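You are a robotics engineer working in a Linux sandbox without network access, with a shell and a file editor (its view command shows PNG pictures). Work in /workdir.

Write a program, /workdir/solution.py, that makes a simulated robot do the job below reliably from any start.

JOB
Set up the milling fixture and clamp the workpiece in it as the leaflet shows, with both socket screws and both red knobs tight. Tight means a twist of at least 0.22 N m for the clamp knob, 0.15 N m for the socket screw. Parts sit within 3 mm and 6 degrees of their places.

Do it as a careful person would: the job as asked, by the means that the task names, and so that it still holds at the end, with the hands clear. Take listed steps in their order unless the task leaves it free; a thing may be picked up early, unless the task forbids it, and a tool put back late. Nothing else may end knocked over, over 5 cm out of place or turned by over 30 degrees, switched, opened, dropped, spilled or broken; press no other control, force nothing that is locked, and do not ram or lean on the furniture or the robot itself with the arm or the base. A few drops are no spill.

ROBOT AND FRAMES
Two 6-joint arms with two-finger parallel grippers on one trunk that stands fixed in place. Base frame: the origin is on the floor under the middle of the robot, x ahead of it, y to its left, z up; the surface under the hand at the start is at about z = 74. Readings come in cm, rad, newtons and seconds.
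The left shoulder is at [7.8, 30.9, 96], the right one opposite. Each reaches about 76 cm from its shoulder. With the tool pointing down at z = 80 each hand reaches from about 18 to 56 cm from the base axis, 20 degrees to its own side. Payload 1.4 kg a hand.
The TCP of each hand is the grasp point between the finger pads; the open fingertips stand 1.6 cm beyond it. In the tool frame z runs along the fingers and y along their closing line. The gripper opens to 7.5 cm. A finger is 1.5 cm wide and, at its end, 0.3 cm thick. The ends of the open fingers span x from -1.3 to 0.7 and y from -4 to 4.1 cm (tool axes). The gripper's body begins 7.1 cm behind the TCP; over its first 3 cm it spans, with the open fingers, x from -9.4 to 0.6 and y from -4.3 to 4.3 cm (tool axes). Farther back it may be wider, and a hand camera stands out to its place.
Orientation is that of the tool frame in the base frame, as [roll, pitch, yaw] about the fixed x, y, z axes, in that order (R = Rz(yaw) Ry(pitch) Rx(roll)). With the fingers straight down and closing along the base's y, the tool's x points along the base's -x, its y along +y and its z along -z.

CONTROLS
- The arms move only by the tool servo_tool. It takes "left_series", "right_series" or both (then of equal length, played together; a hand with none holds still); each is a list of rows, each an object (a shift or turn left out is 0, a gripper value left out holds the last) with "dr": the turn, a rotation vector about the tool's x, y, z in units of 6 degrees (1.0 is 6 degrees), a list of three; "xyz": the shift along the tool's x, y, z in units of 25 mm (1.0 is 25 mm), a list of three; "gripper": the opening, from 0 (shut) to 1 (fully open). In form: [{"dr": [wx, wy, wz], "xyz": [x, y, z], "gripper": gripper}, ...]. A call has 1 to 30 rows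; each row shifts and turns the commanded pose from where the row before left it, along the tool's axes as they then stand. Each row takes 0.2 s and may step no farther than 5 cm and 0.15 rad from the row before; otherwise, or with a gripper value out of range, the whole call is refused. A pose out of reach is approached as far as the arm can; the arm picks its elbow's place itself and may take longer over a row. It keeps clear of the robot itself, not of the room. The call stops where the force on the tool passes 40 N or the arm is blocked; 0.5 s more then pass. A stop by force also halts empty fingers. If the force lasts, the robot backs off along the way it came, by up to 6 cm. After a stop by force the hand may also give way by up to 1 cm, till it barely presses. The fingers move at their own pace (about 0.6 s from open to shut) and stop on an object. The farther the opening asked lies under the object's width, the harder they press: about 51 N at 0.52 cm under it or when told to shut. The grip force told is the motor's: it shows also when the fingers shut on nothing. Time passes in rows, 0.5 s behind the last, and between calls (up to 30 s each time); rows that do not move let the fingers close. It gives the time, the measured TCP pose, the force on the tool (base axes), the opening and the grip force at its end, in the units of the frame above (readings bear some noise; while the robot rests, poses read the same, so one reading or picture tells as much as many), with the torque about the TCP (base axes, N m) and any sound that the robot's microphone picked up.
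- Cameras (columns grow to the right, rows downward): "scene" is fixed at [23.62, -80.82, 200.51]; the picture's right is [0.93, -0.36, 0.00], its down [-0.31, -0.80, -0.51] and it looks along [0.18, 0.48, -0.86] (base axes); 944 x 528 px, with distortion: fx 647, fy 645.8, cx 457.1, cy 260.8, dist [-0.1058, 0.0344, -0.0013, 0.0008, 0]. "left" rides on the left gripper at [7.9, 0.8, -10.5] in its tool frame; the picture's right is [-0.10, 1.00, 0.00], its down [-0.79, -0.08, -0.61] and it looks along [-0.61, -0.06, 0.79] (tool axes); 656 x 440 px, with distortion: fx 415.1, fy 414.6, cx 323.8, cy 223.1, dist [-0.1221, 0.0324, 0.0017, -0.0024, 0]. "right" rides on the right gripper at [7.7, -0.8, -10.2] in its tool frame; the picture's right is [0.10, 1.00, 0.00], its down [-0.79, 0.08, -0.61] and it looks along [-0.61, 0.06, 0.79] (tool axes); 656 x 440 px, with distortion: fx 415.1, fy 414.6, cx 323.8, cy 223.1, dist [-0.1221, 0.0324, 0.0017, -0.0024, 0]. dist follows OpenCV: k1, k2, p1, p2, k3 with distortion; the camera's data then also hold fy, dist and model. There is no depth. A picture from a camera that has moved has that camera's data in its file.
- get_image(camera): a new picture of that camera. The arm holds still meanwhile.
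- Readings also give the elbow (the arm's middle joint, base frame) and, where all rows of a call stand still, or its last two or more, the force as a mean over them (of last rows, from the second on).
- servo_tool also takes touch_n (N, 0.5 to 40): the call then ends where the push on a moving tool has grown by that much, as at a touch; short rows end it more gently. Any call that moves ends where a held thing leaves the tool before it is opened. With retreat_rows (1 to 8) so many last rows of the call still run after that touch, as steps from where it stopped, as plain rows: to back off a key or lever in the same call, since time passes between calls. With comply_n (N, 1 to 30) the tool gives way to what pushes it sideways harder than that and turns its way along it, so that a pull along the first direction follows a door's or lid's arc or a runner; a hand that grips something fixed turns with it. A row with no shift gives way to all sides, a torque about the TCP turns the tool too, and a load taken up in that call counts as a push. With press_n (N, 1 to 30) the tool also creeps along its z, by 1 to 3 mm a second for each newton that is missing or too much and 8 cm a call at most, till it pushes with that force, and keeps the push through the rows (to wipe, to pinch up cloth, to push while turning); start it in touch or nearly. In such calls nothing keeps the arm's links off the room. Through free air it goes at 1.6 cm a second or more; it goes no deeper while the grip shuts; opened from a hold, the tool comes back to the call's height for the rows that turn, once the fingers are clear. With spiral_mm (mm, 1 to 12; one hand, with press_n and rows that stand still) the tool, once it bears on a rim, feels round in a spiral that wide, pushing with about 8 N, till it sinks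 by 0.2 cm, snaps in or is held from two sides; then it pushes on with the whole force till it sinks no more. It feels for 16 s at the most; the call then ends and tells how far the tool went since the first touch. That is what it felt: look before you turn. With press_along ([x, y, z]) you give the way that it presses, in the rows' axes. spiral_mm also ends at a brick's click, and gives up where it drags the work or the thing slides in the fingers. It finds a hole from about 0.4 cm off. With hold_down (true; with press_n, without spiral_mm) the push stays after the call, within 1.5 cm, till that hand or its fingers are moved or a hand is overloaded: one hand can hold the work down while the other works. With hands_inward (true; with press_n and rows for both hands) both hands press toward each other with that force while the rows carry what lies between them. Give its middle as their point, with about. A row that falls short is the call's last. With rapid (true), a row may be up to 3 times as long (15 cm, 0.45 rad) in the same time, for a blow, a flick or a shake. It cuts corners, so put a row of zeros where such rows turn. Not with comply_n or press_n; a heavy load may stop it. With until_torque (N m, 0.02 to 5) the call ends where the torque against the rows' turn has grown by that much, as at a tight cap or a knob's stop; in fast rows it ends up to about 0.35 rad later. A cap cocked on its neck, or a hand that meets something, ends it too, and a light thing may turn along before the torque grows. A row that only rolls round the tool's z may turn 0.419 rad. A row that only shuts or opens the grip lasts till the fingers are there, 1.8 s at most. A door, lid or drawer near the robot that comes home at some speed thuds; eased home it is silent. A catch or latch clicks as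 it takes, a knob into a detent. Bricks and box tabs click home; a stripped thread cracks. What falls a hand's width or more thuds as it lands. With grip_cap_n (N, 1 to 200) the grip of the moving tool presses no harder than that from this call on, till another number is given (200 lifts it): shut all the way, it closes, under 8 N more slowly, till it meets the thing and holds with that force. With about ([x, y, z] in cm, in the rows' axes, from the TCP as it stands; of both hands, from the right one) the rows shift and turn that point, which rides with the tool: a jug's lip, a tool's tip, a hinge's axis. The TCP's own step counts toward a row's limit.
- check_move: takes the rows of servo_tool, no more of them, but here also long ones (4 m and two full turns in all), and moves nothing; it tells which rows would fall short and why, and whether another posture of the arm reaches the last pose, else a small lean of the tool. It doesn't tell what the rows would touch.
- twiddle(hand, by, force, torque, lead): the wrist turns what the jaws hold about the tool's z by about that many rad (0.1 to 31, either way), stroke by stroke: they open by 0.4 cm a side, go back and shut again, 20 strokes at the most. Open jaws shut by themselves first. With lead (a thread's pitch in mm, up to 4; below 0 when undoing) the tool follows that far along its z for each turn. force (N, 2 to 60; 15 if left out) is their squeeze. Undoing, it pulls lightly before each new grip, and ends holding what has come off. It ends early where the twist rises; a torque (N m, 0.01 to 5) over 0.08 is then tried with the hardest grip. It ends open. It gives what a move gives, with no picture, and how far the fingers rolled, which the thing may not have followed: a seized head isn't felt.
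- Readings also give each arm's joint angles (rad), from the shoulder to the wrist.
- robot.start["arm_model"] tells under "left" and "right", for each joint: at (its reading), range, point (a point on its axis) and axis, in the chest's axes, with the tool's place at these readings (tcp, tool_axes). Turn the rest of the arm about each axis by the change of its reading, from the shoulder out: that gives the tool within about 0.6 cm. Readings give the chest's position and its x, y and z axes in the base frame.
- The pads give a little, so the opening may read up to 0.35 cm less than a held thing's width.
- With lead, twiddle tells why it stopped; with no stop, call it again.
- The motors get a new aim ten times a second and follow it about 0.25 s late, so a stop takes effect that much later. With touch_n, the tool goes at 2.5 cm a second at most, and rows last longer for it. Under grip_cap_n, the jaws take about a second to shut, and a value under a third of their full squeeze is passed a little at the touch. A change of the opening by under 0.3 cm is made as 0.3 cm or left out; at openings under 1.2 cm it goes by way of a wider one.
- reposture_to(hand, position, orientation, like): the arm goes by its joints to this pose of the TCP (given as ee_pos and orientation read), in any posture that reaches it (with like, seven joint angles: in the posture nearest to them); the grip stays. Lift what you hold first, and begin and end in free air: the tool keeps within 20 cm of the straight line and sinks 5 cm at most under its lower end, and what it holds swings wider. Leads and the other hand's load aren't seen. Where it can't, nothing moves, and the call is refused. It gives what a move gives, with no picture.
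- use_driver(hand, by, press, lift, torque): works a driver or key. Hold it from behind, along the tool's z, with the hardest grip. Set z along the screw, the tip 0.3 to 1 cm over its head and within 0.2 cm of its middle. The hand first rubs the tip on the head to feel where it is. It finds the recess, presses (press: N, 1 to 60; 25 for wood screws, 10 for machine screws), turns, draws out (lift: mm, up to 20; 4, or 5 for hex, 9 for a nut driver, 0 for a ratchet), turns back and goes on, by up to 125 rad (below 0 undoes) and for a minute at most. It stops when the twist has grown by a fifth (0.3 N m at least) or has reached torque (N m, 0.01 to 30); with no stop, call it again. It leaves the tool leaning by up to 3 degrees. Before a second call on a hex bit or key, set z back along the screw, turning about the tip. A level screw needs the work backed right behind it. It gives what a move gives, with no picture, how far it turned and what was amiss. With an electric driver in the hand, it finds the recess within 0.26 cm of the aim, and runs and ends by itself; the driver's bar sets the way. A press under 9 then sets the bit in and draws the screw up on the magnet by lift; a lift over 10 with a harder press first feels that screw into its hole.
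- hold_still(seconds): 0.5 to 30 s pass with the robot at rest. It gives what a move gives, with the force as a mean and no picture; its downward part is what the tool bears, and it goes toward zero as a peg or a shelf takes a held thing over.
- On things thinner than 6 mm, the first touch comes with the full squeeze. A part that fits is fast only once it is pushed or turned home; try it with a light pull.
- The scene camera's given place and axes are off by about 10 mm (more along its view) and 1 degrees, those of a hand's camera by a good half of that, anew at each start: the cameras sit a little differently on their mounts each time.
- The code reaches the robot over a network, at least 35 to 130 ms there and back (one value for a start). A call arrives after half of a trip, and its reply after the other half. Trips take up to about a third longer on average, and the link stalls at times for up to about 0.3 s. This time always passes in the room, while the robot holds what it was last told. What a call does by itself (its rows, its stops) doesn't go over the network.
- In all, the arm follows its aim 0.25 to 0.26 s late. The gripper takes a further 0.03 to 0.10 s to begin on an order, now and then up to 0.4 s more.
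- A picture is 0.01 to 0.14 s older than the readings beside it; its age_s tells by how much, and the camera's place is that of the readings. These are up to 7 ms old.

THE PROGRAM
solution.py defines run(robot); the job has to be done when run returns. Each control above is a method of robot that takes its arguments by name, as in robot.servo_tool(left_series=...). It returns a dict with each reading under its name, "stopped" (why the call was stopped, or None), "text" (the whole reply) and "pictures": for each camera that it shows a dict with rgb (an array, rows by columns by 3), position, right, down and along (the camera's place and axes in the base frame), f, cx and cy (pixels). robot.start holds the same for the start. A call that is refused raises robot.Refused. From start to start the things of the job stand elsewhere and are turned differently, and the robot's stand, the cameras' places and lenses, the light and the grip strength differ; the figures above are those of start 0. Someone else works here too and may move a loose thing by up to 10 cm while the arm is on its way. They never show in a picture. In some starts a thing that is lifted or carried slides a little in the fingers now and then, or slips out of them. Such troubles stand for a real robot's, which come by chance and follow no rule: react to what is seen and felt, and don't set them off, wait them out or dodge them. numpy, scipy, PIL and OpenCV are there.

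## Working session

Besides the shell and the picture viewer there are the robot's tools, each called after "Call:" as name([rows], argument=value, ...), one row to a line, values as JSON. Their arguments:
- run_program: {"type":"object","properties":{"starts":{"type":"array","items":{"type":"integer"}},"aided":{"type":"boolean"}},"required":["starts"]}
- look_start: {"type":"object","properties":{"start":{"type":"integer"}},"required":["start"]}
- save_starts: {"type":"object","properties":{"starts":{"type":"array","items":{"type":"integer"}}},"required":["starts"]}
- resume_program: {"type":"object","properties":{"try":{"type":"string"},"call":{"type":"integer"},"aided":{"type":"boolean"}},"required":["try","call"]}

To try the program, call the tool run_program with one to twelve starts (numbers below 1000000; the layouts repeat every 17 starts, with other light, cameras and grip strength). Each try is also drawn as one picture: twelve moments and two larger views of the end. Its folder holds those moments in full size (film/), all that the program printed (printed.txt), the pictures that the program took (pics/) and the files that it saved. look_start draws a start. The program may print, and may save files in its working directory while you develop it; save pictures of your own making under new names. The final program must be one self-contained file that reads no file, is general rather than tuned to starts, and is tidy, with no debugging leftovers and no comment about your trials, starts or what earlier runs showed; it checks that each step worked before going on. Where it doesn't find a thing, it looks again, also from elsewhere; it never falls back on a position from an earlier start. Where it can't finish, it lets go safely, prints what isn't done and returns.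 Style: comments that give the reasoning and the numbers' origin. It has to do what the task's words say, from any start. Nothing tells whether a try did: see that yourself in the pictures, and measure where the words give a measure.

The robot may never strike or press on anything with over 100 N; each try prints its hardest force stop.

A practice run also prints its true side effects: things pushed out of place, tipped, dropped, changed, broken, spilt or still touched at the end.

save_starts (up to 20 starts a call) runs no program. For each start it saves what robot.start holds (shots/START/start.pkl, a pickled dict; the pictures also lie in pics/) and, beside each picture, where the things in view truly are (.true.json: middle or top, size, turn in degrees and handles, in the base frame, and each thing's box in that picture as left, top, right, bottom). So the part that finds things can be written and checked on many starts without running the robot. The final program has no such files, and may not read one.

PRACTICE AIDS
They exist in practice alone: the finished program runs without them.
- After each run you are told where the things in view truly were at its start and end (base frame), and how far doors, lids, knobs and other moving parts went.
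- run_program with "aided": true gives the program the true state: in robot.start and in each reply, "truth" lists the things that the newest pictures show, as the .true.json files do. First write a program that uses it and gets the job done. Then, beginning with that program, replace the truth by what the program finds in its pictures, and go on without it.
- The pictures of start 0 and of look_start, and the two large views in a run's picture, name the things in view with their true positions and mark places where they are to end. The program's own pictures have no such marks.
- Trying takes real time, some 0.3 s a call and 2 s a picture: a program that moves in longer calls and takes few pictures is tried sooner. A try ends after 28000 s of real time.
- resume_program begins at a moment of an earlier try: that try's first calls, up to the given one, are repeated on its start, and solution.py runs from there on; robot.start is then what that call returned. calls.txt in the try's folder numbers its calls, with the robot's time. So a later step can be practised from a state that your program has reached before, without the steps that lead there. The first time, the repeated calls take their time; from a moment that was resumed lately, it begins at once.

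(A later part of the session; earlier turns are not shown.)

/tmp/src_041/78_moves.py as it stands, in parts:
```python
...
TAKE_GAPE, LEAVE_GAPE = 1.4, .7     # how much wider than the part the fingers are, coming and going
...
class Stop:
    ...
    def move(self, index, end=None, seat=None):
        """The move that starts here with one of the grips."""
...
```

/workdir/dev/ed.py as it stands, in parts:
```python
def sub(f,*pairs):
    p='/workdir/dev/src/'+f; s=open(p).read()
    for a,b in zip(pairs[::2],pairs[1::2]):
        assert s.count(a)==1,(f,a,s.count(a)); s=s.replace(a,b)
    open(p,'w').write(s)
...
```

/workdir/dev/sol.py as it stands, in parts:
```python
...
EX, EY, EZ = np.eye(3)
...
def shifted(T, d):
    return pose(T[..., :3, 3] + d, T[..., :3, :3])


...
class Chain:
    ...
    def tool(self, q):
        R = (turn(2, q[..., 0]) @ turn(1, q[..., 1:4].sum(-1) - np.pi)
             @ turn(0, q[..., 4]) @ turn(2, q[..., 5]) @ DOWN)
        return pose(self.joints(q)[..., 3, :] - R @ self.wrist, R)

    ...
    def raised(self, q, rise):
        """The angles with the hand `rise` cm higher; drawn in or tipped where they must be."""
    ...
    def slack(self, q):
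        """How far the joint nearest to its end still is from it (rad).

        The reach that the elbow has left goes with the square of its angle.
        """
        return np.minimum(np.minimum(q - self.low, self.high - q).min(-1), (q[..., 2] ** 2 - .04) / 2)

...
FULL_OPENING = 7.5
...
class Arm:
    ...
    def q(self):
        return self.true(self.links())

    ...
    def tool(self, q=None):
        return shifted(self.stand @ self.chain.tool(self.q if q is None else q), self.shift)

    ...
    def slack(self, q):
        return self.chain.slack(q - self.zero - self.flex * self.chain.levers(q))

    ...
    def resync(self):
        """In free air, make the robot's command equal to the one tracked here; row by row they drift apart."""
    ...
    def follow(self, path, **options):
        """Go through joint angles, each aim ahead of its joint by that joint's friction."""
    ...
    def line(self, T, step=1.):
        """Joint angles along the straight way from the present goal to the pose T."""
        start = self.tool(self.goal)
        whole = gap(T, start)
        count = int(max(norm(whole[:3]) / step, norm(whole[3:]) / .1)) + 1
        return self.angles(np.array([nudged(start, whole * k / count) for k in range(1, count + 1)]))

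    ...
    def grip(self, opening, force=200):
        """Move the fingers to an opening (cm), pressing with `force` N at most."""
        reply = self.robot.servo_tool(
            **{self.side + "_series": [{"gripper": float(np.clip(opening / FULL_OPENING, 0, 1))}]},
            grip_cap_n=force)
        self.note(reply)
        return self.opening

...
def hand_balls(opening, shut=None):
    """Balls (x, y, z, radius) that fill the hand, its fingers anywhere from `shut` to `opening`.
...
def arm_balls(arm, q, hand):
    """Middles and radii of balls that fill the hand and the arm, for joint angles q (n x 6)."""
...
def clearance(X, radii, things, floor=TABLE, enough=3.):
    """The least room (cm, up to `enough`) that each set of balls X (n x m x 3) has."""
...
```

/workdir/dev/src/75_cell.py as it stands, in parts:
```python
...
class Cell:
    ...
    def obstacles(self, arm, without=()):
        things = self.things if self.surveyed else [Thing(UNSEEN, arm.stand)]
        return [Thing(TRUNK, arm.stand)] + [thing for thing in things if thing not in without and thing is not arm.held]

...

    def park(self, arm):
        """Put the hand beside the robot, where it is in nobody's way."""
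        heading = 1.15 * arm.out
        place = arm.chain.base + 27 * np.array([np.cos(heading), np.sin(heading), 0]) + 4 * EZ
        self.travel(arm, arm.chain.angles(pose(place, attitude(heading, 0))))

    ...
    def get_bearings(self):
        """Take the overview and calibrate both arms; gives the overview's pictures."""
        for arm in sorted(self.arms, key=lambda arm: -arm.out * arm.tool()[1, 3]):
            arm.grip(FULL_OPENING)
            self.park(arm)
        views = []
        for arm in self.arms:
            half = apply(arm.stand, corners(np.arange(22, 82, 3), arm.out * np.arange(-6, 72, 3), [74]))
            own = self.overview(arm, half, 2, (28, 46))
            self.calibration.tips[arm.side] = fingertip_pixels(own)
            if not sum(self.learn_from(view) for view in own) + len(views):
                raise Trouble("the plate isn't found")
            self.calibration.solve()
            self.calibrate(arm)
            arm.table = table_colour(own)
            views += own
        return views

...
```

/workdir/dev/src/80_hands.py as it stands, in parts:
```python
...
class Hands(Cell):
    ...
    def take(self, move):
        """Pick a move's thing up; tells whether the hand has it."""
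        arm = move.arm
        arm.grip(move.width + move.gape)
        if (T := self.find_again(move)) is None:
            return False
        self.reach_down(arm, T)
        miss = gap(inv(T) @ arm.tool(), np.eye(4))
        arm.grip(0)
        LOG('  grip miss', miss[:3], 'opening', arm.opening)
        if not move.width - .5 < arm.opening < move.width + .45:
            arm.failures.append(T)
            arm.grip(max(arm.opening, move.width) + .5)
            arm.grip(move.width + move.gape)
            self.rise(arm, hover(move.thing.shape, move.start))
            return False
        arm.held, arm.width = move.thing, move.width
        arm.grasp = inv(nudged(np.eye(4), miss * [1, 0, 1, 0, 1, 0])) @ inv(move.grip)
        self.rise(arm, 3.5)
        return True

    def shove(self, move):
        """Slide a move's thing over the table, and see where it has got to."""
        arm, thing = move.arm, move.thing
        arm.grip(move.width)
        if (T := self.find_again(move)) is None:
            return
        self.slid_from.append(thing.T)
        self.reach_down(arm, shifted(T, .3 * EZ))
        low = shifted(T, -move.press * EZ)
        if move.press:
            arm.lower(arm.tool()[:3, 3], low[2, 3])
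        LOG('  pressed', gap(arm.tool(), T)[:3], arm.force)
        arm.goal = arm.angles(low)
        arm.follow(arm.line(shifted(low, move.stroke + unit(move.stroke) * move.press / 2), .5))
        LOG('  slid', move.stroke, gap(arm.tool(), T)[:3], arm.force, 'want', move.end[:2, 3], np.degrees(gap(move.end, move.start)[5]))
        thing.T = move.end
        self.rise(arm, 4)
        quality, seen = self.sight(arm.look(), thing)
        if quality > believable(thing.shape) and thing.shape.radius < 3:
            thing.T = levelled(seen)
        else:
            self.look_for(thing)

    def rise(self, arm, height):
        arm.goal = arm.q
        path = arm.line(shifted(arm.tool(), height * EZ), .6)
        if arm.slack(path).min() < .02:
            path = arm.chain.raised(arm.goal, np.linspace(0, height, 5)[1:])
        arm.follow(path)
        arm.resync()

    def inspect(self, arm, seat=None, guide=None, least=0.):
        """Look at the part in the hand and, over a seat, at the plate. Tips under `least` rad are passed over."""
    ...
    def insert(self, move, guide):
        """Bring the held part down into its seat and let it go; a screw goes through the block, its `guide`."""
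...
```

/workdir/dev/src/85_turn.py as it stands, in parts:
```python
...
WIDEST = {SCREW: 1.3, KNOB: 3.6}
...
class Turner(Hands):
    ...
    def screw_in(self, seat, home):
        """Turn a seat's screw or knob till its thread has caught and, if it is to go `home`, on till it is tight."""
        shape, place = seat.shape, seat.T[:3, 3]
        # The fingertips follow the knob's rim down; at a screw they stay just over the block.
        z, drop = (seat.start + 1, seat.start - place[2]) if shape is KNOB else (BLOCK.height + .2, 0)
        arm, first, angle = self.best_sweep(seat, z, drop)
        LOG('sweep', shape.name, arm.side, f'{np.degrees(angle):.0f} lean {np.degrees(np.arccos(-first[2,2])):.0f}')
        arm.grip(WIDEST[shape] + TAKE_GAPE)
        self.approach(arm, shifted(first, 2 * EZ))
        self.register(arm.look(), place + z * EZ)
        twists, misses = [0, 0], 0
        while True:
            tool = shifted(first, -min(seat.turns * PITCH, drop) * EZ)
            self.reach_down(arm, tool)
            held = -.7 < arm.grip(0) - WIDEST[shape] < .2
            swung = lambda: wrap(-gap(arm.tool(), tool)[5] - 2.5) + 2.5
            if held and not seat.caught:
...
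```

```bash
cd /workdir && cp -r dev/src /tmp/src_042 && python3 - <<'E'
import sys; sys.path.insert(0,'dev')
from ed import *
rise='''    def rise(self, arm, height):
        arm.goal = arm.q
        path = arm.line(shifted(arm.tool(), height * EZ), .6)
        if arm.slack(path).min() < .02:
            path = arm.chain.raised(arm.goal, np.linspace(0, height, 5)[1:])
        arm.follow(path)
        arm.resync()

'''
sub('80_hands.py',rise,'')
sub('75_cell.py','''    def park(self, arm):''',rise+'''    def spread(self, arm, opening):
        """Set the empty fingers to an opening; the hand first rises till they brush nothing in doing so."""
        balls = hand_balls(max(opening, arm.opening), min(opening, arm.opening))
        for _ in range(4):
            if clearance(*arm_balls(arm, arm.q[None], balls), self.obstacles(arm))[0] > 1:
                break
            self.rise(arm, 2)
        arm.grip(opening)

    def park(self, arm):''')
sub('75_cell.py','''                arm.grip(FULL_OPENING)
                views += self.overview''','''                self.spread(arm, FULL_OPENING)
                views += self.overview''')
sub('80_hands.py','''        arm = move.arm
        arm.grip(move.width + move.gape)''','''        arm = move.arm
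        self.spread(arm, move.width + move.gape)''')
sub('80_hands.py','''        arm.grip(move.width)
        if (T''','''        self.spread(arm, move.width)
        if (T''')
sub('85_turn.py','''        arm.grip(WIDEST[shape] + TAKE_GAPE)
        self.approach''','''        self.spread(arm, WIDEST[shape] + TAKE_GAPE)
        self.approach''')
E
dev/build.sh dev/rec.py dev/e13.py; grep -n "spread(" dev/src/*; cat dev/data.py; cat dev/src/78_moves.py
```

```text
dev/src/75_cell.py:77:    def spread(self, arm, opening):
dev/src/75_cell.py:227:                self.spread(arm, FULL_OPENING)
dev/src/80_hands.py:106:        self.spread(arm, move.width + move.gape)
dev/src/80_hands.py:127:        self.spread(arm, move.width)
dev/src/85_turn.py:93:        self.spread(arm, WIDEST[shape] + TAKE_GAPE)
from replay import *
import json
from sol import *
import sol
np.set_printoptions(precision=2, suppress=True, linewidth=200)
def shot(f):
    j=json.load(open(f[:-4]+'.json')); j['rgb']=cv2.imread(f)[:,:,::-1].copy(); return j
def load(d):
    r=Replay(d); c=Cell(r); V,truth=pickle.load(open(d+'/views.pkl','rb')); views=[]
    for v in V:
        arm=c.arms[v['side']=='left']; w=View(arm,shot(v['file'])); w.links,w.opening=v['links'],v['opening']; w.file=v['file']; views.append(w)
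    return c,views,truth
def grid(ims,n):
    ims=list(ims)
    while len(ims)%n: ims.append(ims[0]*0)
    return np.vstack([np.hstack(ims[i:i+n]) for i in range(0,len(ims),n)])
def save(f,im): cv2.imwrite(f,np.clip(im,0,255).astype(np.uint8)[:,:,::-1])
def calibrated(d):
    """cell with a calibration like the program's (cached), views"""
    c,views,truth=load(d); f=d+'/cal.pkl'
    if os.path.exists(f):
        c.calibration.sights,c.calibration.tips,c.calibration.values=pickle.load(open(f,'rb')); c.calibration.misses(c.calibration.values)
    else:
        for arm in c.arms:
            own=[v for v in views if v.arm is arm]
            if len(own)<8: continue
            c.calibration.tips[arm.side]=fingertip_pixels(own[:13])
            for v in own[:26]:
                if len(c.calibration.sights[arm.side])<13: c.learn_from(v)
            c.calibration.solve()
        pickle.dump((c.calibration.sights,c.calibration.tips,c.calibration.values),open(f,'wb'))
    return c,views
def crop(v,p,half,n=240):
    """upright virtual close-up of point p, +-half cm"""
    C=v.camera; z=unit(p-C[:3,3]); x=np.cross(z,EZ); x=unit(x) if norm(x)>.05 else EY; y=np.cross(z,x)
    g=np.linspace(-half,half,n); X=p+g[None,:,None]*x+g[:,None,None]*y
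    U=v.project(X.reshape(-1,3)).reshape(n,n,2).astype(np.float32)
    return cv2.remap(v.rgb,U,None,cv2.INTER_CUBIC)
SH={'rest button':BUTTON,'heel post':POST,'shoulder pin':PIN,'tooling ball':BALL,'socket screw':SCREW,'thick washer':WASHER,'clamp knob':KNOB,'setting block':BLOCK,'aluminum workpiece':WORKPIECE,'strap clamp':STRAP,'plug block':PLUG_BLOCK,'key block':KEY_BLOCK,'yellow hex key':KEY}
def true_things(s):
    from truth import truth
    out=[]
    for t in truth(s):
        if t['name'] not in SH: continue
        sh=SH[t['name']]; R=turn(2,rad(t['yaw']+180*(sh is STRAP)))@turn(1,rad(t['tilt']))
        out.append(Thing(sh,pose(t['c']-R@sh.middle,R)))
    return out
def overlay(v,camera,things,p,half,n=240,gamma=.7,others=()):
    z=unit(p-camera[:3,3]); x=np.cross(z,EZ); x=unit(x) if norm(x)>.05 else EY; y=np.cross(z,x)
    g=np.linspace(-half,half,n); X=p+g[None,:,None]*x+g[:,None,None]*y
    U=v.pixels(apply(inv(camera),X.reshape(-1,3))).reshape(n,n,2).astype(np.float32)
    im=(255*(cv2.remap(v.rgb,U,None,cv2.INTER_CUBIC)/255.)**gamma).astype(np.uint8)
    for t in things:
        X=shown_edges(v,t,others)[0]-camera[:3,3]; X=X/(X@z)[:,None]*norm(p-camera[:3,3])
        for a,b in np.c_[X@x,X@y]: 
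            i,j=int(round((b/half+1)*(n-1)/2)),int(round((a/half+1)*(n-1)/2))
            if 0<=i<n-1 and 0<=j<n-1: im[i:i+2,j:j+2]=(255,0,255)
    return im
def ck(run,n):
    return loads(open(f'/workdir/runs/{run}/ck_{n}.pkl','rb').read())
def vw(run,k):
    return loads(open(f'/workdir/runs/{run}/v_{k}.pkl','rb').read())
def drawn(view,things,extra=None,txt='',size=(260,220)):
    im=cv2.resize(view.rgb,None,fx=2,fy=2,interpolation=cv2.INTER_CUBIC); im=(255*(im/255.)**.7).astype(np.uint8)
    for t in things:
        for u,v in shown_edges(view,t)[1]*2+.5: im[max(int(v),0):int(v)+2,max(int(u),0):int(u)+2]=(255,0,255)
    if extra is not None:
        for u,v in view.project(extra[view.shows(extra)])*2+.5: im[max(int(v),0):int(v)+2,max(int(u),0):int(u)+2]=(0,255,0)
    u,v=(view.project([things[0].middle])[0]*2).astype(int); a,b=size
    u,v=np.clip(u,a,im.shape[1]-a),np.clip(v,b,im.shape[0]-b)
    im=np.ascontiguousarray(im[v-b:v+b,u-a:u+a]); cv2.putText(im,txt,(5,20),0,.6,(255,255,0),2); return im
# --------------------------------------------------------------------------- planning a part's way to its seat

TAKE_GAPE, LEAVE_GAPE = 1.4, .7     # how much wider than the part the fingers are, coming and going
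RELAY_COST = 6.


def hover(shape, T):
    """How far over its grip the hand looks at a part: with the fingertips well over its top."""
    return max(3.5, np.ptp(apply(T, shape.points)[:, 2]) + 1.2)


def toll(shape, T):
    """The cost of putting a part down: on a narrow foot it is easily knocked over."""
    up = T[..., 2, 2]
    return RELAY_COST + 3 * (up > .9) * (shape.pieces[0].half[0] < .6) + 5 * (abs(up) > .9) * (shape is SCREW)


def reach(arm, places):
    return norm((places - apply(arm.stand, [arm.chain.base]))[..., :2])


class Move:
    """An arm brings a thing from the pose `start` to `end`, which may be a seat's.

    `grip` is the tool's pose in the thing's frame, `width` the thing's between the fingers.
    """

    def __init__(self, thing, start, arm, grip, width, end, seat=None, gape=TAKE_GAPE):
        self.thing, self.start, self.end, self.seat = thing, start, end, seat
        self.arm, self.grip, self.width, self.gape = arm, grip, width, gape


class Slide(Move):
    """A fingertip slides a thing by a `stroke` over the table, its aim `press` cm too low."""

    def __init__(self, thing, arm, tool, opening, end, stroke, press):
        super().__init__(thing, thing.T, arm, inv(thing.T) @ tool, opening, end)
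        self.stroke, self.press = stroke, press


class Stop:
    """A pose in which a part may be taken or left, with the cost of each arm's grips there."""

    def __init__(self, cell, shape, T, thing=None, seat=None):
        self.cell, self.shape, self.T, self.thing, self.seat = cell, shape, T, thing, seat
        self.own = np.concatenate([grips.costs for _ in cell.arms for grips in GRIPS[shape]])
        self.rate(bool(thing or seat))

    def rate(self, exactly, without=()):
        gape, rises = TAKE_GAPE, np.array([0, .7, 1]) * hover(self.shape, self.T)
        if self.seat:
            gape, rises = LEAVE_GAPE, np.linspace(0, self.seat.entry - self.T[2, 3] + 1, 3)
        rated = [stances(arm, grips, self.T, gape, self.cell.obstacles(arm, (self.thing, *without)) if exactly else None, rises)
                 for arm in self.cell.arms for grips in GRIPS[self.shape]]
        self.costs, self.twins = map(np.concatenate, zip(*rated))
        self.exact = exactly

    def move(self, index, end=None, seat=None):
        """The move that starts here with one of the grips."""
        start = self.twins[index]
        for arm, grips in itertools.product(self.cell.arms, GRIPS[self.shape]):
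            if index < len(grips.poses):
                return Move(self.thing, start, arm, grips.poses[index], grips.width, end, seat)
            index -= len(grips.poses)


def sources(cell, things, worst):
    """The stops at which things can be taken at a cost under `worst`.

    Failing that, the pads may meet a round one that lies 18 degrees askew; shutting, they square it up.
    """
    def usable(stops):
        for stop in stops:
            stop.costs[stop.costs > worst] = np.inf
        return [stop for stop in stops if np.isfinite(stop.costs).any()]

    return (usable([Stop(cell, thing.shape, thing.T, thing) for thing in things])
            or usable([Stop(cell, thing.shape, about(thing.middle, turn(2, rad(angle))) @ thing.T, thing)
                       for thing in things if not thing.shape.folds and abs(thing.T[2, 2]) < .9 for angle in (18, -18)]))


def table_spots(cell, shape, step, without=()):
    """Places on the table that have room for a shape, and how much (up to 5 cm)."""
    spots = corners(np.arange(-16, 18, step), np.arange(-50, 51, step), [TABLE])
    room = np.min([thing.distance(spots + .5 * EZ) for thing in cell.obstacles(cell.arms[0], without)], 0) - shape.radius
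    rolling = (spots[:, 0] - (TABLE_MIDDLE - TABLE_HALF)[0]) / 2 - 2 if shape not in FLAT else np.inf      # toward the table's edge
    return spots[room > 1], np.minimum(np.minimum(room, rolling), 5)[room > 1]


def awkwardness(arm, places):
    """At about 39 cm from its shoulder a hand can lean the most ways."""
    return .25 * np.maximum(abs(reach(arm, places) - 39), 3)


def relay_spots(cell, shape):
    """Roomy places on the table: one handy for each arm, and two for both."""
    spots, room = table_spots(cell, shape, 1.)
    awkward, chosen = [awkwardness(arm, spots) for arm in cell.arms], []
    for bother in (*awkward, np.maximum(*awkward), np.maximum(*awkward)):
        chosen.append(spots[(room - bother).argmax()])
        room[norm(spots - chosen[-1]) < 5] = -np.inf
    return chosen


def plan(cell, seat, starts):
    """The first move of the cheapest way from one of the stops to a seat, or None.

    Where no single grip suits both ends, the part is put down in between, up to three times:
    for the other arm, or to be turned. Those stops are rated roughly until a plan uses them.
    """
    shape = seat.shape
    goal, relays = Stop(cell, shape, seat.at(seat.lowest), starts[0].thing, seat), []
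    if min((start.costs + goal.own + goal.costs).min() for start in starts) > RELAY_COST + 7:
        relays = [Stop(cell, shape, shape.resting(R, spot)) for spot in relay_spots(cell, shape) for R in shape.attitudes(15)]
    stops = [goal] + relays
    tolls = np.array([0] + [toll(shape, stop.T) for stop in relays])
    while True:
        costs = np.array([stop.costs for stop in stops])
        onward, after = np.r_[0, np.full(len(relays), np.inf)], np.zeros(len(stops), int)
        for _ in range(4):
            leave = costs + (tolls + onward)[:, None]       # the cost from leaving it there with each grip
            where, rest = leave.argmin(0), leave.min(0) + goal.own
            grip = (costs + rest).argmin(1)
            onward[1:], after[1:] = (costs + rest).min(1)[1:], where[grip][1:]
        start = min(starts, key=lambda start: (start.costs + rest).min())
        index = (start.costs + rest).argmin()
        if np.isinf(start.costs[index] + rest[index]):
            return None
        chain = [where[index]]
        while chain[-1] and len(chain) < 5:
            chain.append(after[chain[-1]])
        rough = [stops[k] for k in chain if not stops[k].exact]
        if not rough:
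            DEV['plan'] = f'cost {start.costs[index] + rest[index]:.1f} r{len(chain) - 1}'
            return start.move(index, stops[chain[0]].twins[index], stops[chain[0]].seat)
        for stop in rough:
            stop.rate(True, [start.thing])


def landings(cell, move):
    """Poses on the table in which a move's part can be left, held as it is; the best first, with their costs."""
    arm, shape = move.arm, move.thing.shape
    spots, room = table_spots(cell, shape, 3., [move.thing])
    # A screw taken from its head can't be laid quite flat; it falls the last 24 degrees.
    rests = shape.rests + ([turn(1, rad(105))] if shape is SCREW and move.start[2, 2] < -.9 else [])
    lying = np.concatenate([twins(shape, shape.resting(R, np.zeros(3))) for R in shape.attitudes(15, rests)])
    ends = shifted(lying, spots[:, None])
    tools = ends @ move.grip
    slack = np.minimum(*(arm.slack(arm.angles(shifted(tools, rise * EZ))) for rise in (0, hover(shape, lying[0]))))
    cost = ((np.min([awkwardness(either, spots) for either in cell.arms], 0) - room)[:, None] + toll(shape, lying)
            + np.where((slack > .04) & (tools[..., 2, 2] < -.3), .12 / np.maximum(slack, .04), np.inf))
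    best = cost.ravel().argsort()[:min(np.isfinite(cost).sum(), 1500)]
    if not len(best):
        return []
    ends, tools = ends.reshape(-1, 4, 4)[best], tools.reshape(-1, 4, 4)[best]
    balls, things = hand_balls(min(move.width + TAKE_GAPE, FULL_OPENING), move.width), cell.obstacles(arm, [move.thing])
    cost = cost.ravel()[best] + np.maximum(*(cramp(arm, shifted(tools, rise * EZ), balls, things) for rise in (.2, 2.5)))
    return [(cost[k], ends[k]) for k in cost.argsort() if np.isfinite(cost[k])]


def fetch(cell, starts):
    """A move that only brings a part to a handier place on the table, or None."""
    options = []
    for start in starts:
        costs = start.costs + start.own
        count = min(np.isfinite(costs).sum(), 120)
        for index in costs.argsort()[:count:count // 8 + 1]:
            move = start.move(index)
            for cost, move.end in landings(cell, move)[:1]:
                options.append((cost + costs[index], move))
    DEV['plan'] = 'fetch'
    return min(options, key=lambda option: option[0], default=(0, None))[1]


def leanings(arm, place, leans, rolls):
    """Tool axes for a hand that works at a place, leaning outward and rolled by so many degrees."""
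    outward = place - apply(arm.stand, [arm.chain.base])[0]
    return attitude(*corners(np.arctan2(outward[1], outward[0]) + rad(np.arange(-48, 49, 12)), rad(leans), rad(rolls)).T)


def snatch(cell, thing):
    """A move that fetches a standing peg from beyond the reach of a square grip, or None.

    A hand that is rolled can lean farther before its body meets the table. Its fingers then
    come down slanting, and so wider open, and tip the peg by up to 40 degrees as they shut.
    """
    grips, gape, options = GRIPS[thing.shape][0], 2.4, []
    collar, balls = apply(thing.T, [[0, 0, grips.top - .2]])[0], hand_balls(grips.width + gape)
    for arm, x in itertools.product(cell.arms, (0, .3)):
        R = leanings(arm, collar, np.arange(50, 67, 2), np.arange(-60, 61, 3))
        tools = pose(collar - R @ [x, 0, 1], R)
        slack, slant = arm.slack(arm.angles(tools)), abs(R[:, 2, 1])
        for k in np.nonzero((slack > .04) & (slant < .65))[0]:
            way = shifted(tools[k], np.outer(np.arange(0, 5, .5), EZ))
            cost = .12 / slack[k] + 3 * slant[k] + cramp(arm, way, balls, cell.obstacles(arm, [thing])).max()
            if np.isfinite(cost) and (room := clearance(apply(way, balls[:, :3]), balls[:, 3], [thing]).min()) > .1:
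                tipped = about(collar, rot(unit(np.cross(R[k, :, 1], EZ)) * np.arcsin(R[k, 2, 1]))) @ thing.T
                options.append((cost + .4 / room, Move(thing, tipped, arm, inv(tipped) @ tools[k], grips.width, None, gape=gape)))
    for _, move in sorted(options, key=lambda option: option[0])[:5]:
        for _, move.end in landings(cell, move)[:1]:
            DEV['plan'] = 'snatch %.1f' % min(o[0] for o in options)
            return move
    return None


def remoteness(cell, shape, T, things):
    """A rating of how hard a part is to get at, which also holds where it can't be gripped.

    It counts how far out the wrist has to be, with the hand leaning up to 50 degrees, and
    how deep other things stand in the cone that the leaning hand fills.
    """
    tools = np.concatenate([(twins(shape, T)[:, None] @ grips.poses[::7]).reshape(-1, 4, 4) for grips in GRIPS[shape]])
    awry = np.maximum(tools[:, 2, 2] + .64, abs(tools[:, 2, 1]) - .1)
    wrists = apply(tools[awry <= max(awry.min(), 0)], [[0, 0, -20]])
    far, arm = min(((reach(arm, wrists).min(), arm) for arm in cell.arms), key=lambda x: x[0])
    back, lengths = unit(level(apply(arm.stand, [arm.chain.base])[0, :2] - T[:2, 3])), np.arange(4, 17, 2)
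    cone = T[:3, 3] + np.outer(lengths, unit(back + EZ))
    return .4 * max(far, 38) - clearance(cone[None], .5 * lengths, things, -np.inf, 0)[0]


def dragged(thing, point, way, facing=None):
    """A thing's poses, cm by cm, while a point of it is taken straight along `way`.

    The table's friction acts near its rim, so it swings round like a trailer. On a side
    with the inward normal `facing`, a finger slips once its push slants by 35 degrees.
    """
    poses = [thing.T]
    for travelled in range(14):
        lever = level((point + travelled * way - apply(poses[-1], [thing.shape.middle])[0])[:2])
        swing = np.cross(lever, way)[2] / ((.8 * thing.shape.radius) ** 2 + lever @ lever)
        if facing is not None:
            if unit(way - swing * np.cross(EZ, lever)) @ facing < .82:
                break
            facing = turn(2, swing) @ facing
        poses.append(shifted(about(point + travelled * way, turn(2, swing)) @ poses[-1], way))
    return poses


def shoves(thing):
    """Ways to slide a thing: price, spots for the fingertips, direction, pressure (cm) and the thing's poses.

    Pushing from behind is the surest. What is too far for that is hooked by its largest hole; so far
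    out, the arm presses with only 1 to 2 N for each cm that its aim lies too low.
    """
    shape, points = thing.shape, apply(thing.T, thing.shape.points)
    sides = ConvexHull(points[:, :2]).equations
    for way in circle(24):
        for x, y, radius in shape.holes[:1] if shape in FLAT else ():
            point = apply(thing.T, [[x, y, shape.height]]) + max(radius - .8, 0) * way
            yield 3, point, way, 5 if shape is WORKPIECE else 2.2, dragged(thing, point[0], way)
        across = np.cross(EZ, way)
        for share in (-.6, 0, .6) if shape.radius > 3 else (0,):
            start = level(thing.middle[:2], TABLE) + share * ((points - thing.middle) @ across).max() * across
            slopes = np.minimum(sides[:, :2] @ way[:2], -1e-9)
            depths = np.where(slopes < -1e-6, -sides @ [*start[:2], 1] / slopes, -np.inf)
            point, facing = start + depths.max() * way, -level(sides[depths.argmax(), :2])
            yield 0, point - np.outer([1, 1.7, 2.5], way), way, 0, dragged(thing, point, way, facing if shape.radius > 3 else None)


def sliding_grip(cell, arm, opening, thing, spots, end):
    """The cost, first pose and stroke of the hand whose lower fingertip goes best from one of the spots to `end`."""
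    R = leanings(arm, thing.middle, np.r_[0:30:10, 30:66:4], np.arange(-120, 121, 15))
    tools, strokes = pose(spots[:, None] - lowest_corner(R, opening), R).reshape(-1, 4, 4), np.repeat(end - spots, len(R), 0)
    shares = np.linspace(1, 0, int(norm(strokes).max() / 2.5) + 2, endpoint=False)
    stages = [shifted(tools, .2 * EZ + step) for step in (0, hover(thing.shape, thing.T) * EZ, *np.multiply.outer(shares, strokes))]
    slack = np.min([arm.slack(arm.angles(stage)) for stage in stages], 0)
    cost = .5 * norm(strokes) - .5 * norm(strokes[0]) + 2 + 2 * tools[:, 2, 2] + np.where(slack > .02, .08 / np.maximum(slack, .02), np.inf)
    for k, stage in enumerate(stages):
        if (open := np.isfinite(cost)).any():
            cost[open] += cramp(arm, stage[open], hand_balls(opening), cell.obstacles(arm, [thing] * (k > 1))) * 2 / len(stages)
    return cost.min(), tools[cost.argmin()], strokes[cost.argmin()]


def slide_plan(cell, thing):
    """A move that slides or turns a part on the table so that it is easier to take, or None."""
    shape, things, options = thing.shape, cell.obstacles(cell.arms[0], [thing]), []
    for price, spots, way, press, poses in shoves(thing):
        X = apply(np.array(poses), shape.skin[::3])
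        room = np.minimum(clearance(X, np.zeros(X.shape[1]), things, -np.inf, 4), (TABLE_HALF - abs(X[..., :2] - TABLE_MIDDLE)).min((1, 2)) - 5)
        free = np.cumprod(room >= min(room[0] - .2, 1.2)).sum() - 1
        lengths = (8, 14) if press else (3, 6, 9, 14)        # a hook needs some way to take hold
        for length in {min(length, free) for length in lengths if free >= lengths[0]}:
            been = sum(norm(gap(poses[length], T) * [1, 1, 0, 8, 8, 8]) < 3 for T in cell.slid_from)
            rating = price + remoteness(cell, shape, poses[length], things) - .4 * room[length] + .05 * length + 3 * been
            options.append((rating, spots, spots[0] + (length + .5) * way, press, poses[length]))
    moves = []
    for rating, spots, end, press, T in sorted(options, key=lambda option: option[0]):
        if len(moves) > 25 or any(total < rating + 3 for total, _ in moves):
            break
        for arm in cell.arms:
            # An open finger reaches round a tall thing, beside the hand; a hook takes the shut ones.
            for opening in (0,) if press else (0, FULL_OPENING):
                cost, tool, stroke = sliding_grip(cell, arm, opening, thing, spots, end)
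                if np.isfinite(cost):
                    ease = min(Stop(cell, shape, T, thing).costs.min(), 10)
                    moves.append((rating + cost + ease + 2 * bool(opening), Slide(thing, arm, tool, opening, T, stroke, press)))
                    break
    DEV['plan'] = 'slide %.1f' % min([m[0] for m in moves], default=0)
    return min(moves, key=lambda option: option[0], default=(0, None))[1]
```

```bash
cd /workdir && sed -n 1,33p dev/src/40_shapes.py; sed -n 76,241p dev/src/40_shapes.py; cat dev/src/60_find.py
```

```text
# --------------------------------------------------------------------------- shapes
# All sizes (cm) were measured on the things themselves. The plate, in its own frame:

POST_HOLES = np.array([[0, 10.8], [0, -10.8]])          # blue rings
PIN_HOLES = np.array([[1.5, 3.8], [-1.5, -3.8]])        # yellow rings
BUTTON_HOLES = np.array([[-1.5, 3.8], [1.5, -3.8]])     # black rings
BALL_HOLES = np.array([[6.6, -5.8]])                    # white ring
TAPPED_HOLES = np.array([[6.6, 6.4], [6.6, 2.8]])
STUDS = np.array([[0, 7.8], [0, -7.8]])
HOLES = np.vstack([POST_HOLES, PIN_HOLES, BUTTON_HOLES, BALL_HOLES, TAPPED_HOLES])
PLATE_X, PLATE_Y = (-5, 9), (-13, 13)
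RING_RADIUS, RING_HEIGHT = .87, .06
STUD_TOP = 6.03

# A finger, in the tool frame, is a plate: straight on the camera's side, slanting on the other.
FINGER = np.array([[1.6, -.7, .3],          # z, its edge away from the camera, thickness
                   [-1, -3.2, .6],
                   [-5.2, -7.5, 2.4],
                   [-7.1, -9.4, 2.5]])
FINGER_EDGE = .7
FINGERTIPS = np.array([[.62, -3.9, 1.48], [.62, 3.9, 1.48]])    # the open fingers' corners


def level(xy, z=0.):
    xy = np.asarray(xy, float)
    return np.concatenate([xy, np.full(xy.shape[:-1] + (1,), z)], -1)


def circle(count):
    angle = np.arange(count) * 2 * np.pi / count
    return np.c_[np.cos(angle), np.sin(angle), 0 * angle]



class Piece:
    """A convex piece of a thing, with its faces' planes and points along its edges."""

    def __init__(self, colour, points, turned=False):
        self.colour, self.points, self.turned = colour, np.asarray(points, float), turned
        low, high = self.points.min(0), self.points.max(0)
        self.middle, self.half = (low + high) / 2, (high - low) / 2
        hull = ConvexHull(self.points)
        self.planes = np.unique(hull.equations.round(6), axis=0)
        # Each row of `edges`: a point, the edge's direction and length there, its two faces' normals.
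        edges = []
        for face, corner in np.argwhere(hull.neighbors > np.arange(len(hull.neighbors))[:, None]):
            normals = hull.equations[[face, hull.neighbors[face, corner]], :3]
            if normals[0] @ normals[1] < .9999:
                a, b = self.points[np.delete(hull.simplices[face], corner)]
                count = min(int(norm(b - a) / .2) + 1, 40)
                edges += [np.r_[a + (b - a) * (k + .5) / count, (b - a) / count, normals.ravel()] for k in range(count)]
        self.edges = np.array(edges)

    def distance(self, X):
        """Distance of points from the box or cylinder round the piece; below 0 inside."""
        if self.colour == "paper":
            return (X @ self.planes[:, :3].T + self.planes[:, 3]).max(-1)
        d = abs(X - self.middle)
        if self.turned:
            d = np.stack([np.hypot(d[..., 0], d[..., 1]), d[..., 2]], -1) - self.half[::2]
        else:
            d = d - self.half
        return norm(np.maximum(d, 0)) + np.minimum(d.max(-1), 0)

    def hides(self, eye, X):
        """Whether the piece lies between the eye and each point."""
        height = self.planes[:, :3] @ eye + self.planes[:, 3] + .02
        slope = (X - eye) @ self.planes[:, :3].T
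        with np.errstate(divide="ignore", invalid="ignore"):
            crossing = -height / slope
        enters = np.where(slope < 0, crossing, 0).max(1, initial=0)
        return enters < np.where(slope >= 0, crossing, 1).min(1, initial=1)


def turned(colour, *profile, at=(0, 0)):
    """A piece from its (radius, height) pairs."""
    return Piece(colour, np.vstack([r * circle(24) + [*at, z] for r, z in profile]), True)


def block(colour, x, y, z):
    return Piece(colour, corners(x, y, z))


def box(colour, length, width, height):
    return block(colour, (-length / 2, length / 2), (-width / 2, width / 2), (0, height))


class Shape:
    """A kind of thing, the right way up, with the origin in the middle of its underside.

    `holes` are (x, y, radius), right through. `folds` is how many turned copies look the
    same; 0 for a round thing. `rests` are the (roll, pitch) in degrees at which it can lie.
    """

    def __init__(self, name, pieces, holes=(), folds=1, rests=(), colour=None, grams=0):
        self.name, self.pieces, self.holes, self.folds, self.grams = name, pieces, holes, folds, grams
        self.rests = [turn(1, rad(pitch)) @ turn(0, rad(roll)) for roll, pitch in ((0, 0), *rests)]
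        self.colour = colour or pieces[-1].colour
        self.points = np.vstack([piece.points for piece in pieces])
        self.middle = (self.points.min(0) + self.points.max(0)) / 2
        self.radius = norm(self.points - self.middle).max()
        self.height = self.points[:, 2].max()
        ring = circle(20)
        rims = [np.c_[[x, y, z] + r * ring, np.cross(EZ, ring) * r * np.pi / 10, np.tile(np.r_[up, up], (20, 1))]
                for x, y, r in holes for z, up in ((self.height, EZ), (0, -EZ))]
        # Bare steel mirrors the table and hardly shows: beside a coloured piece its edges count half.
        faint = lambda piece: np.repeat([1, .5 if piece.colour == "steel" != self.colour else 1, 1, 1], 3)
        self.edges = np.vstack([piece.edges * faint(piece) for piece in pieces] + rims)
        # Some points all over its outside, for the clearance when it is carried.
        self.skin = self.edges[np.unique(np.round(self.edges[:, :3] / .7), axis=0, return_index=True)[1], :3]

    def resting(self, R, place):
        """The pose with the axes R whose middle is over `place` and whose lowest point is at its height."""
        T = pose(place - R @ self.middle, R)
        return shifted(T, EZ * (place[2] - apply(T, self.points)[:, 2].min()))

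    def attitudes(self, step=10, rests=None):
        """The different ways it can lie, every so many degrees."""
        for rest in rests or self.rests:
            span = 360 if abs(rest[2, 2]) < .99 else 360 / self.folds if self.folds else 1
            yield from turn(2, rad(np.arange(0, span, step))) @ rest

    def outline(self, eye):
        """The edges that show from a point: outlines, creases over 35 degrees and holes' rims."""
        X, first, second = self.edges[:, :3], self.edges[:, 6:9], self.edges[:, 9:]
        a, b = ((eye - X) * first).sum(1) > 0, ((eye - X) * second).sum(1) > 0
        bend = (first * second).sum(1)
        edges = self.edges[(a != b) | (a & ((bend < .82) | (bend > .9999)))]
        for piece in self.pieces if len(self.pieces) > 1 else ():
            edges = edges[~piece.hides(eye, edges[:, :3])]
        return edges


class Thing:
    def __init__(self, shape, T):
        self.shape, self.T = shape, T

    @property
    def middle(self):
        return apply(self.T, [self.shape.middle])[0]

    def distance(self, X):
        X = apply(inv(self.T), X)
        return np.min([piece.distance(X) for piece in self.shape.pieces], axis=0)

    def hides(self, eye, X):
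        eye, X = apply(inv(self.T), [eye])[0], apply(inv(self.T), X)
        return np.any([piece.hides(eye, X) for piece in self.shape.pieces], axis=0)


def peg(name, colour, top, *more):
    """The pins, buttons, posts and the ball all have the same shank and the same collar."""
    return Shape(name, [turned("steel", (.42, 0), (.5, .08), (.5, 1.2)), turned(colour, (.8, 1.2), (.8, top)), *more],
                 folds=0, rests=[(0, 90)] + [(0, 180)] * (not more), colour=colour)


BUTTON = peg("rest button", "black", 2.4)
POST = peg("heel post", "blue", 4.2)
PIN = peg("shoulder pin", "yellow", 2.4, turned("yellow", (.49, 2.4), (.49, 3.3), (.42, 3.6), (.27, 3.9)))
BALL = peg("tooling ball", "steel", 2.4, turned("steel", (.3, 2.4), (.3, 3.1)),
           turned("steel", *[(.6 * np.sin(a), 3.6 - .6 * np.cos(a)) for a in np.linspace(.4, 2.95, 7)]))
SCREW = Shape("socket screw", [turned("black", (.27, 0), (.39, .12), (.39, 2.2)), turned("black", (.65, 2.2), (.65, 3))],
              folds=0, rests=[(0, 81), (0, 180)])
WASHER = Shape("washer", [turned("yellow", (1.1, 0), (1.1, .8))], [(0, 0, .47)], folds=0)
LOBES = circle(48) * (1.65 + .15 * np.cos(np.arange(48) * np.pi / 4))[:, None]
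KNOB = Shape("clamp knob", [turned("steel", (.9, 0), (.9, 1.1)),
                            Piece("red", np.vstack([size * LOBES + z * EZ for size, z in
                                                    ((.92, 1.1), (1, 1.23), (1, 2.2), (.9, 2.4))]), True)],
             folds=6, rests=[(0, 180), (90, 0)])
# A convex piece spans the hollows between the lobes; no edge is to be seen there.
KNOB.edges = KNOB.edges[(np.cos(6 * np.arctan2(*KNOB.edges[:, 1::-1].T)) > -.1) | (norm(KNOB.edges[:, :2]) < 1)]
BLOCK = Shape("setting block", [box("yellow", 6, 2.4, 1.6)], [(-1.8, 0, .5), (1.8, 0, .5)], folds=2, rests=[(90, 0)])
WORKPIECE = Shape("workpiece", [box("steel", 11.2, 5.6, 1.8)], [(0, 0, 1.5), (3.8, -1.5, .55), (-3.8, 1.5, .55)],
                  folds=2, grams=280)       # the only part whose weight matters
STRAP = Shape("strap clamp", [Piece("black", np.vstack([corners((-4.1, 3.5), (-1.2, 1.2), (0, .6)),     # nose at +x
                                                        corners((-4.1, 2.3), (-1.2, 1.2), [1.2])]))],
              [(0, 0, .53)])
FLAT = (WASHER, BLOCK, WORKPIECE, STRAP)
PEGS = (BUTTON, POST, PIN, BALL)
PARTS = (*FLAT, *PEGS, SCREW, KNOB)

# Things that are only in the way.
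PLUG_BLOCK = Shape("plug block", [box("wood", 18, 8.8, 2)], folds=2)
KEY_BLOCK = Shape("key block", [box("wood", 17, 5, 3)], folds=2)
KEY = Shape("hex key", [turned("steel", (.35, 0), (.35, 8.2)), block("yellow", (-3.6, 3.6), (-.9, .9), (8.2, 10))], folds=2)
LEAFLET = Shape("leaflet", [Piece("paper", np.vstack([corners((0, 20), (-21.5, 21.5), [0]),     # from its foot
                                                      corners((12, 14), (-21.5, 21.5), [27])]))])
PLATE = Shape("plate", [block("plate", PLATE_X, PLATE_Y, (TABLE, 0)),
                        block("plate", PLATE_X, (-15, 15), (TABLE, TABLE + .6))])
RING = Shape("ring", [turned("white", (RING_RADIUS, 0), (RING_RADIUS, RING_HEIGHT))])
STUD = Shape("stud", [turned("steel", (.39, 0), (.39, STUD_TOP - .18), (.29, STUD_TOP))])
TRUNK = Shape("trunk", [block("black", (-15, 18.5), (-44, 44), (0, 91)),    # in the base frame
                        block("black", (-15, 6), (-7, 7), (0, 170))])
HAND = Shape("hand", [block("black", (-9.4, 1), (-6, 6), (-21, 1.6)), block("black", (0, 10), (-2, 2), (-14, -10))])
# Until it has been looked at, all up to 14 cm over the table or over 62 cm ahead counts as taken.
UNSEEN = Shape("unseen", [block("black", (18, 120), (-120, 120), (0, 88)),
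                          block("black", (62, 120), (-120, 120), (0, 170))])


# --------------------------------------------------------------------------- finding things on the table

TABLE_MIDDLE, TABLE_HALF = np.array([8., 0]), np.array([27.5, 65])      # the part of it that the arms reach
EXPECTED = {PLUG_BLOCK: 1, KEY_BLOCK: 1, KEY: 1, KNOB: 2, POST: 2, BLOCK: 1, PIN: 2, WASHER: 2,
            STRAP: 2, BUTTON: 2, SCREW: 2, WORKPIECE: 1, BALL: 1}


def table_colour(views):
    """The commonest colour where the table must be, beside the plate."""
    spots = corners(np.arange(-15, 20, 1.), np.r_[-60:-18, 18:60], [TABLE])
    return np.median(np.vstack([sample(view.image, view.project(spots[view.shows(spots)])) for view in views]), axis=0)


def find_leaflet(views):
    """The leaflet's foot is a straight line with bare table before it and none behind."""
    frame = pose([32, 0, TABLE])
    patches = [Patch(view, frame, (24, 55), .5) for view in views]
    seen = sum(patch.open for patch in patches)
    bare = sum(patch.open & coloured(patch.image, patch.view.arm.table, "table") for patch in patches)
    table = np.where(seen > 0, np.where(bare > .3 * seen, 1, -1), 0).astype(np.float32)
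    behind, before = corners((.5, 2, 4, 6), np.arange(-20, 21), [0]), corners((-.7, -1.5, -3), np.arange(-20, 21), [0])
    beside = corners((0, 1, 2, 3), (-24, -23, -22, 22, 23, 24), [0])
    T = pose(corners(np.arange(16, 44, .5), np.arange(-24, 25, 1.5), [TABLE])[:, None], turn(2, rad(np.arange(-40, 41, 2))))
    pixel = lambda X: (X - frame[:3, 3])[..., :2] * [2, -2] + (patches[0].size - 1) / 2
    value = lambda X: sum(sample(table, pixel(T[..., :3, :] @ [*point, 1])) for point in X)
    score = value(before) + value(beside) - value(behind)
    return Thing(LEAFLET, T[np.unravel_index(score.argmax(), score.shape)])


def unexplained(view, colour, known):
    """The pixels of a colour, and those that no known thing accounts for.

    A dropped part may lie on one of the large things, and shows there unless it has their colour.
    """
    mask = coloured(view.image, view.arm.table, colour) & view.open
    bases = [thing for thing in known if thing.shape in (PLATE, WORKPIECE, PLUG_BLOCK, KEY_BLOCK) and colour not in ("steel", "wood")]
    for base in bases:
        if colour == "black" and (under := (view.covered([base]) > 0) & view.open).any():
            light = view.image.mean(2)
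            mask &= (view.covered([base], 4) == 0) | (light < .5 * np.median(light[under]))
    rings = [Thing(RING, pose(level(hole))) for hole in HOLES]
    clear = view.covered([thing for thing in known if thing not in bases] + rings, 4) == 0
    mask = cv2.morphologyEx((mask & clear).view(np.uint8), cv2.MORPH_OPEN, np.ones((3, 3), np.uint8))
    return cv2.dilate(mask, np.ones((5, 5), np.uint8)), clear


def candidates(views, colour, known, middle, half, heights):
    """Places where most views show the colour and no known thing accounts for it; largest first."""
    loose = [unexplained(view, colour, known) for view in views]
    found = []
    for z in heights:
        votes = voters = 0
        for view, (mask, clear) in zip(views, loose):
            patch = Patch(view, pose(level(middle, z)), half, .25)
            patch.fine = 1
            weight = patch.open * patch.redrawn(clear) / norm(view.camera[:3, 3] - patch.on_level(
                np.dstack(np.meshgrid(*map(np.arange, patch.size))), z)) ** 2
            votes, voters = votes + weight * patch.redrawn(mask), voters + weight
        _, _, stats, middles = cv2.connectedComponentsWithStats((votes > .6 * voters + 1e-4).view(np.uint8))
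        found += [(area / 16, patch.place(*at)) for area, at in zip(stats[1:, 4], middles[1:]) if area > 5]
    kept = []
    for area, place in sorted(found, key=lambda x: -x[0]):
        if all(norm((place - other)[:2]) > 1 + .4 * np.sqrt(size) for size, other in kept):
            kept.append((area, place))
    return kept


def best_views(views, place, radius, known, count=3):
    """The nearest views that show all round a place."""
    X = place + np.vstack([radius * circle(8), radius / 2 * circle(4), [[0, 0, 0], EZ]])
    rated = []
    for view in views:
        eye = view.camera[:3, 3]
        shown = view.shows(X)
        if shown.mean() > .4 and unit(eye - place)[2] > .4:
            for thing in known:
                shown &= ~thing.hides(eye, X) | (thing.distance(X) < 0)
            rated.append((shown.mean() ** 4 / norm(eye - place), view))
    rated.sort(key=lambda x: -x[0])
    return [view for rating, view in rated[:count] if rating > .3 * rated[0][0]]


def support(place, known):
    """The heights at which something over a place may rest."""
    heights = {TABLE}
    for thing in known:
        for piece in thing.shape.pieces:
            if not piece.turned and thing.T[2, 2] > .99 and thing.shape is not LEAFLET:
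                top = thing.T[2, 3] + piece.points[:, 2].max()
                if piece.distance(apply(inv(thing.T), [np.r_[place[:2], top - .1]]))[0] < .9:
                    heights.add(round(top, 1))
    return sorted(heights)


def identify(views, shapes, place, area, known):
    """The best fit of each shape, on each support, that could be what is seen at a place; the best one first."""
    fits = []
    for shape in shapes:
        own = best_views(views, place, shape.radius * .8, known)
        if own and .025 < area / shape.radius ** 2 < 8:
            for z in [TABLE + .5] if shape is KEY else support(place, known) if shape.radius < 6 else [TABLE]:
                poses = [shape.resting(R, level(place[:2], z)) for R in shape.attitudes()]
                fits.append(best_match(own, shape, poses, .6 + .5 * shape.radius, known))
    return sorted(fits, key=lambda fit: -fit[0])


def overlap(a, b):
    """Whether two things would take up much the same room."""
    return (b.distance(.7 * apply(a.T, a.shape.skin) + .3 * a.middle) < .1).mean() > .45


def survey(views, known, middle, half, ghosts=()):
    """The things that are still missing, as far as the views show them in a part of the table.

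    The large and the bright are taken first, and explain their pixels. `ghosts` are earlier
    finds that a close look didn't bear out; the same one isn't believed a third time.
    """
    missing = {shape: count - sum(thing.shape is shape for thing in known) for shape, count in EXPECTED.items()}
    known, found = list(known), []
    for colour in ("wood", "red", "blue", "yellow", "black", "steel"):
        shapes = [shape for shape in EXPECTED if shape.colour == colour and missing[shape] > 0]
        heights = (TABLE + .6, TABLE + 1.9, TABLE + 3) + (TABLE + 9.6,) * (KEY in shapes)
        for area, place in candidates(views, colour, known, middle, half, heights) if shapes else ():
            if all(thing.distance(place[None])[0] > .2 for _, thing in found):
                fits = identify(views, [shape for shape in shapes if (shape is KEY) == (place[2] > 5)], place, area, known)
                fits = [(score, thing) for score, thing in fits if score > (.33 if colour == "steel" else .4)
                        and not any(overlap(thing, other) for other in known)
                        and sum(ghost.shape is thing.shape and overlap(thing, ghost) for ghost in ghosts) < 2]
                if fits:
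                    found.append(fits[0])
                    known.append(fits[0][1])
    found.sort(key=lambda fit: -fit[0])
    LOG('survey', ' '.join(f'{t.shape.name[-5:]}:{x:.2f}' + (str(t.middle[:2].round(1)) if len(found) < 5 or x < .45 else '') for x, t in found))
    return [thing for shape, count in missing.items() for thing in [thing for _, thing in found if thing.shape is shape][:count]]
```

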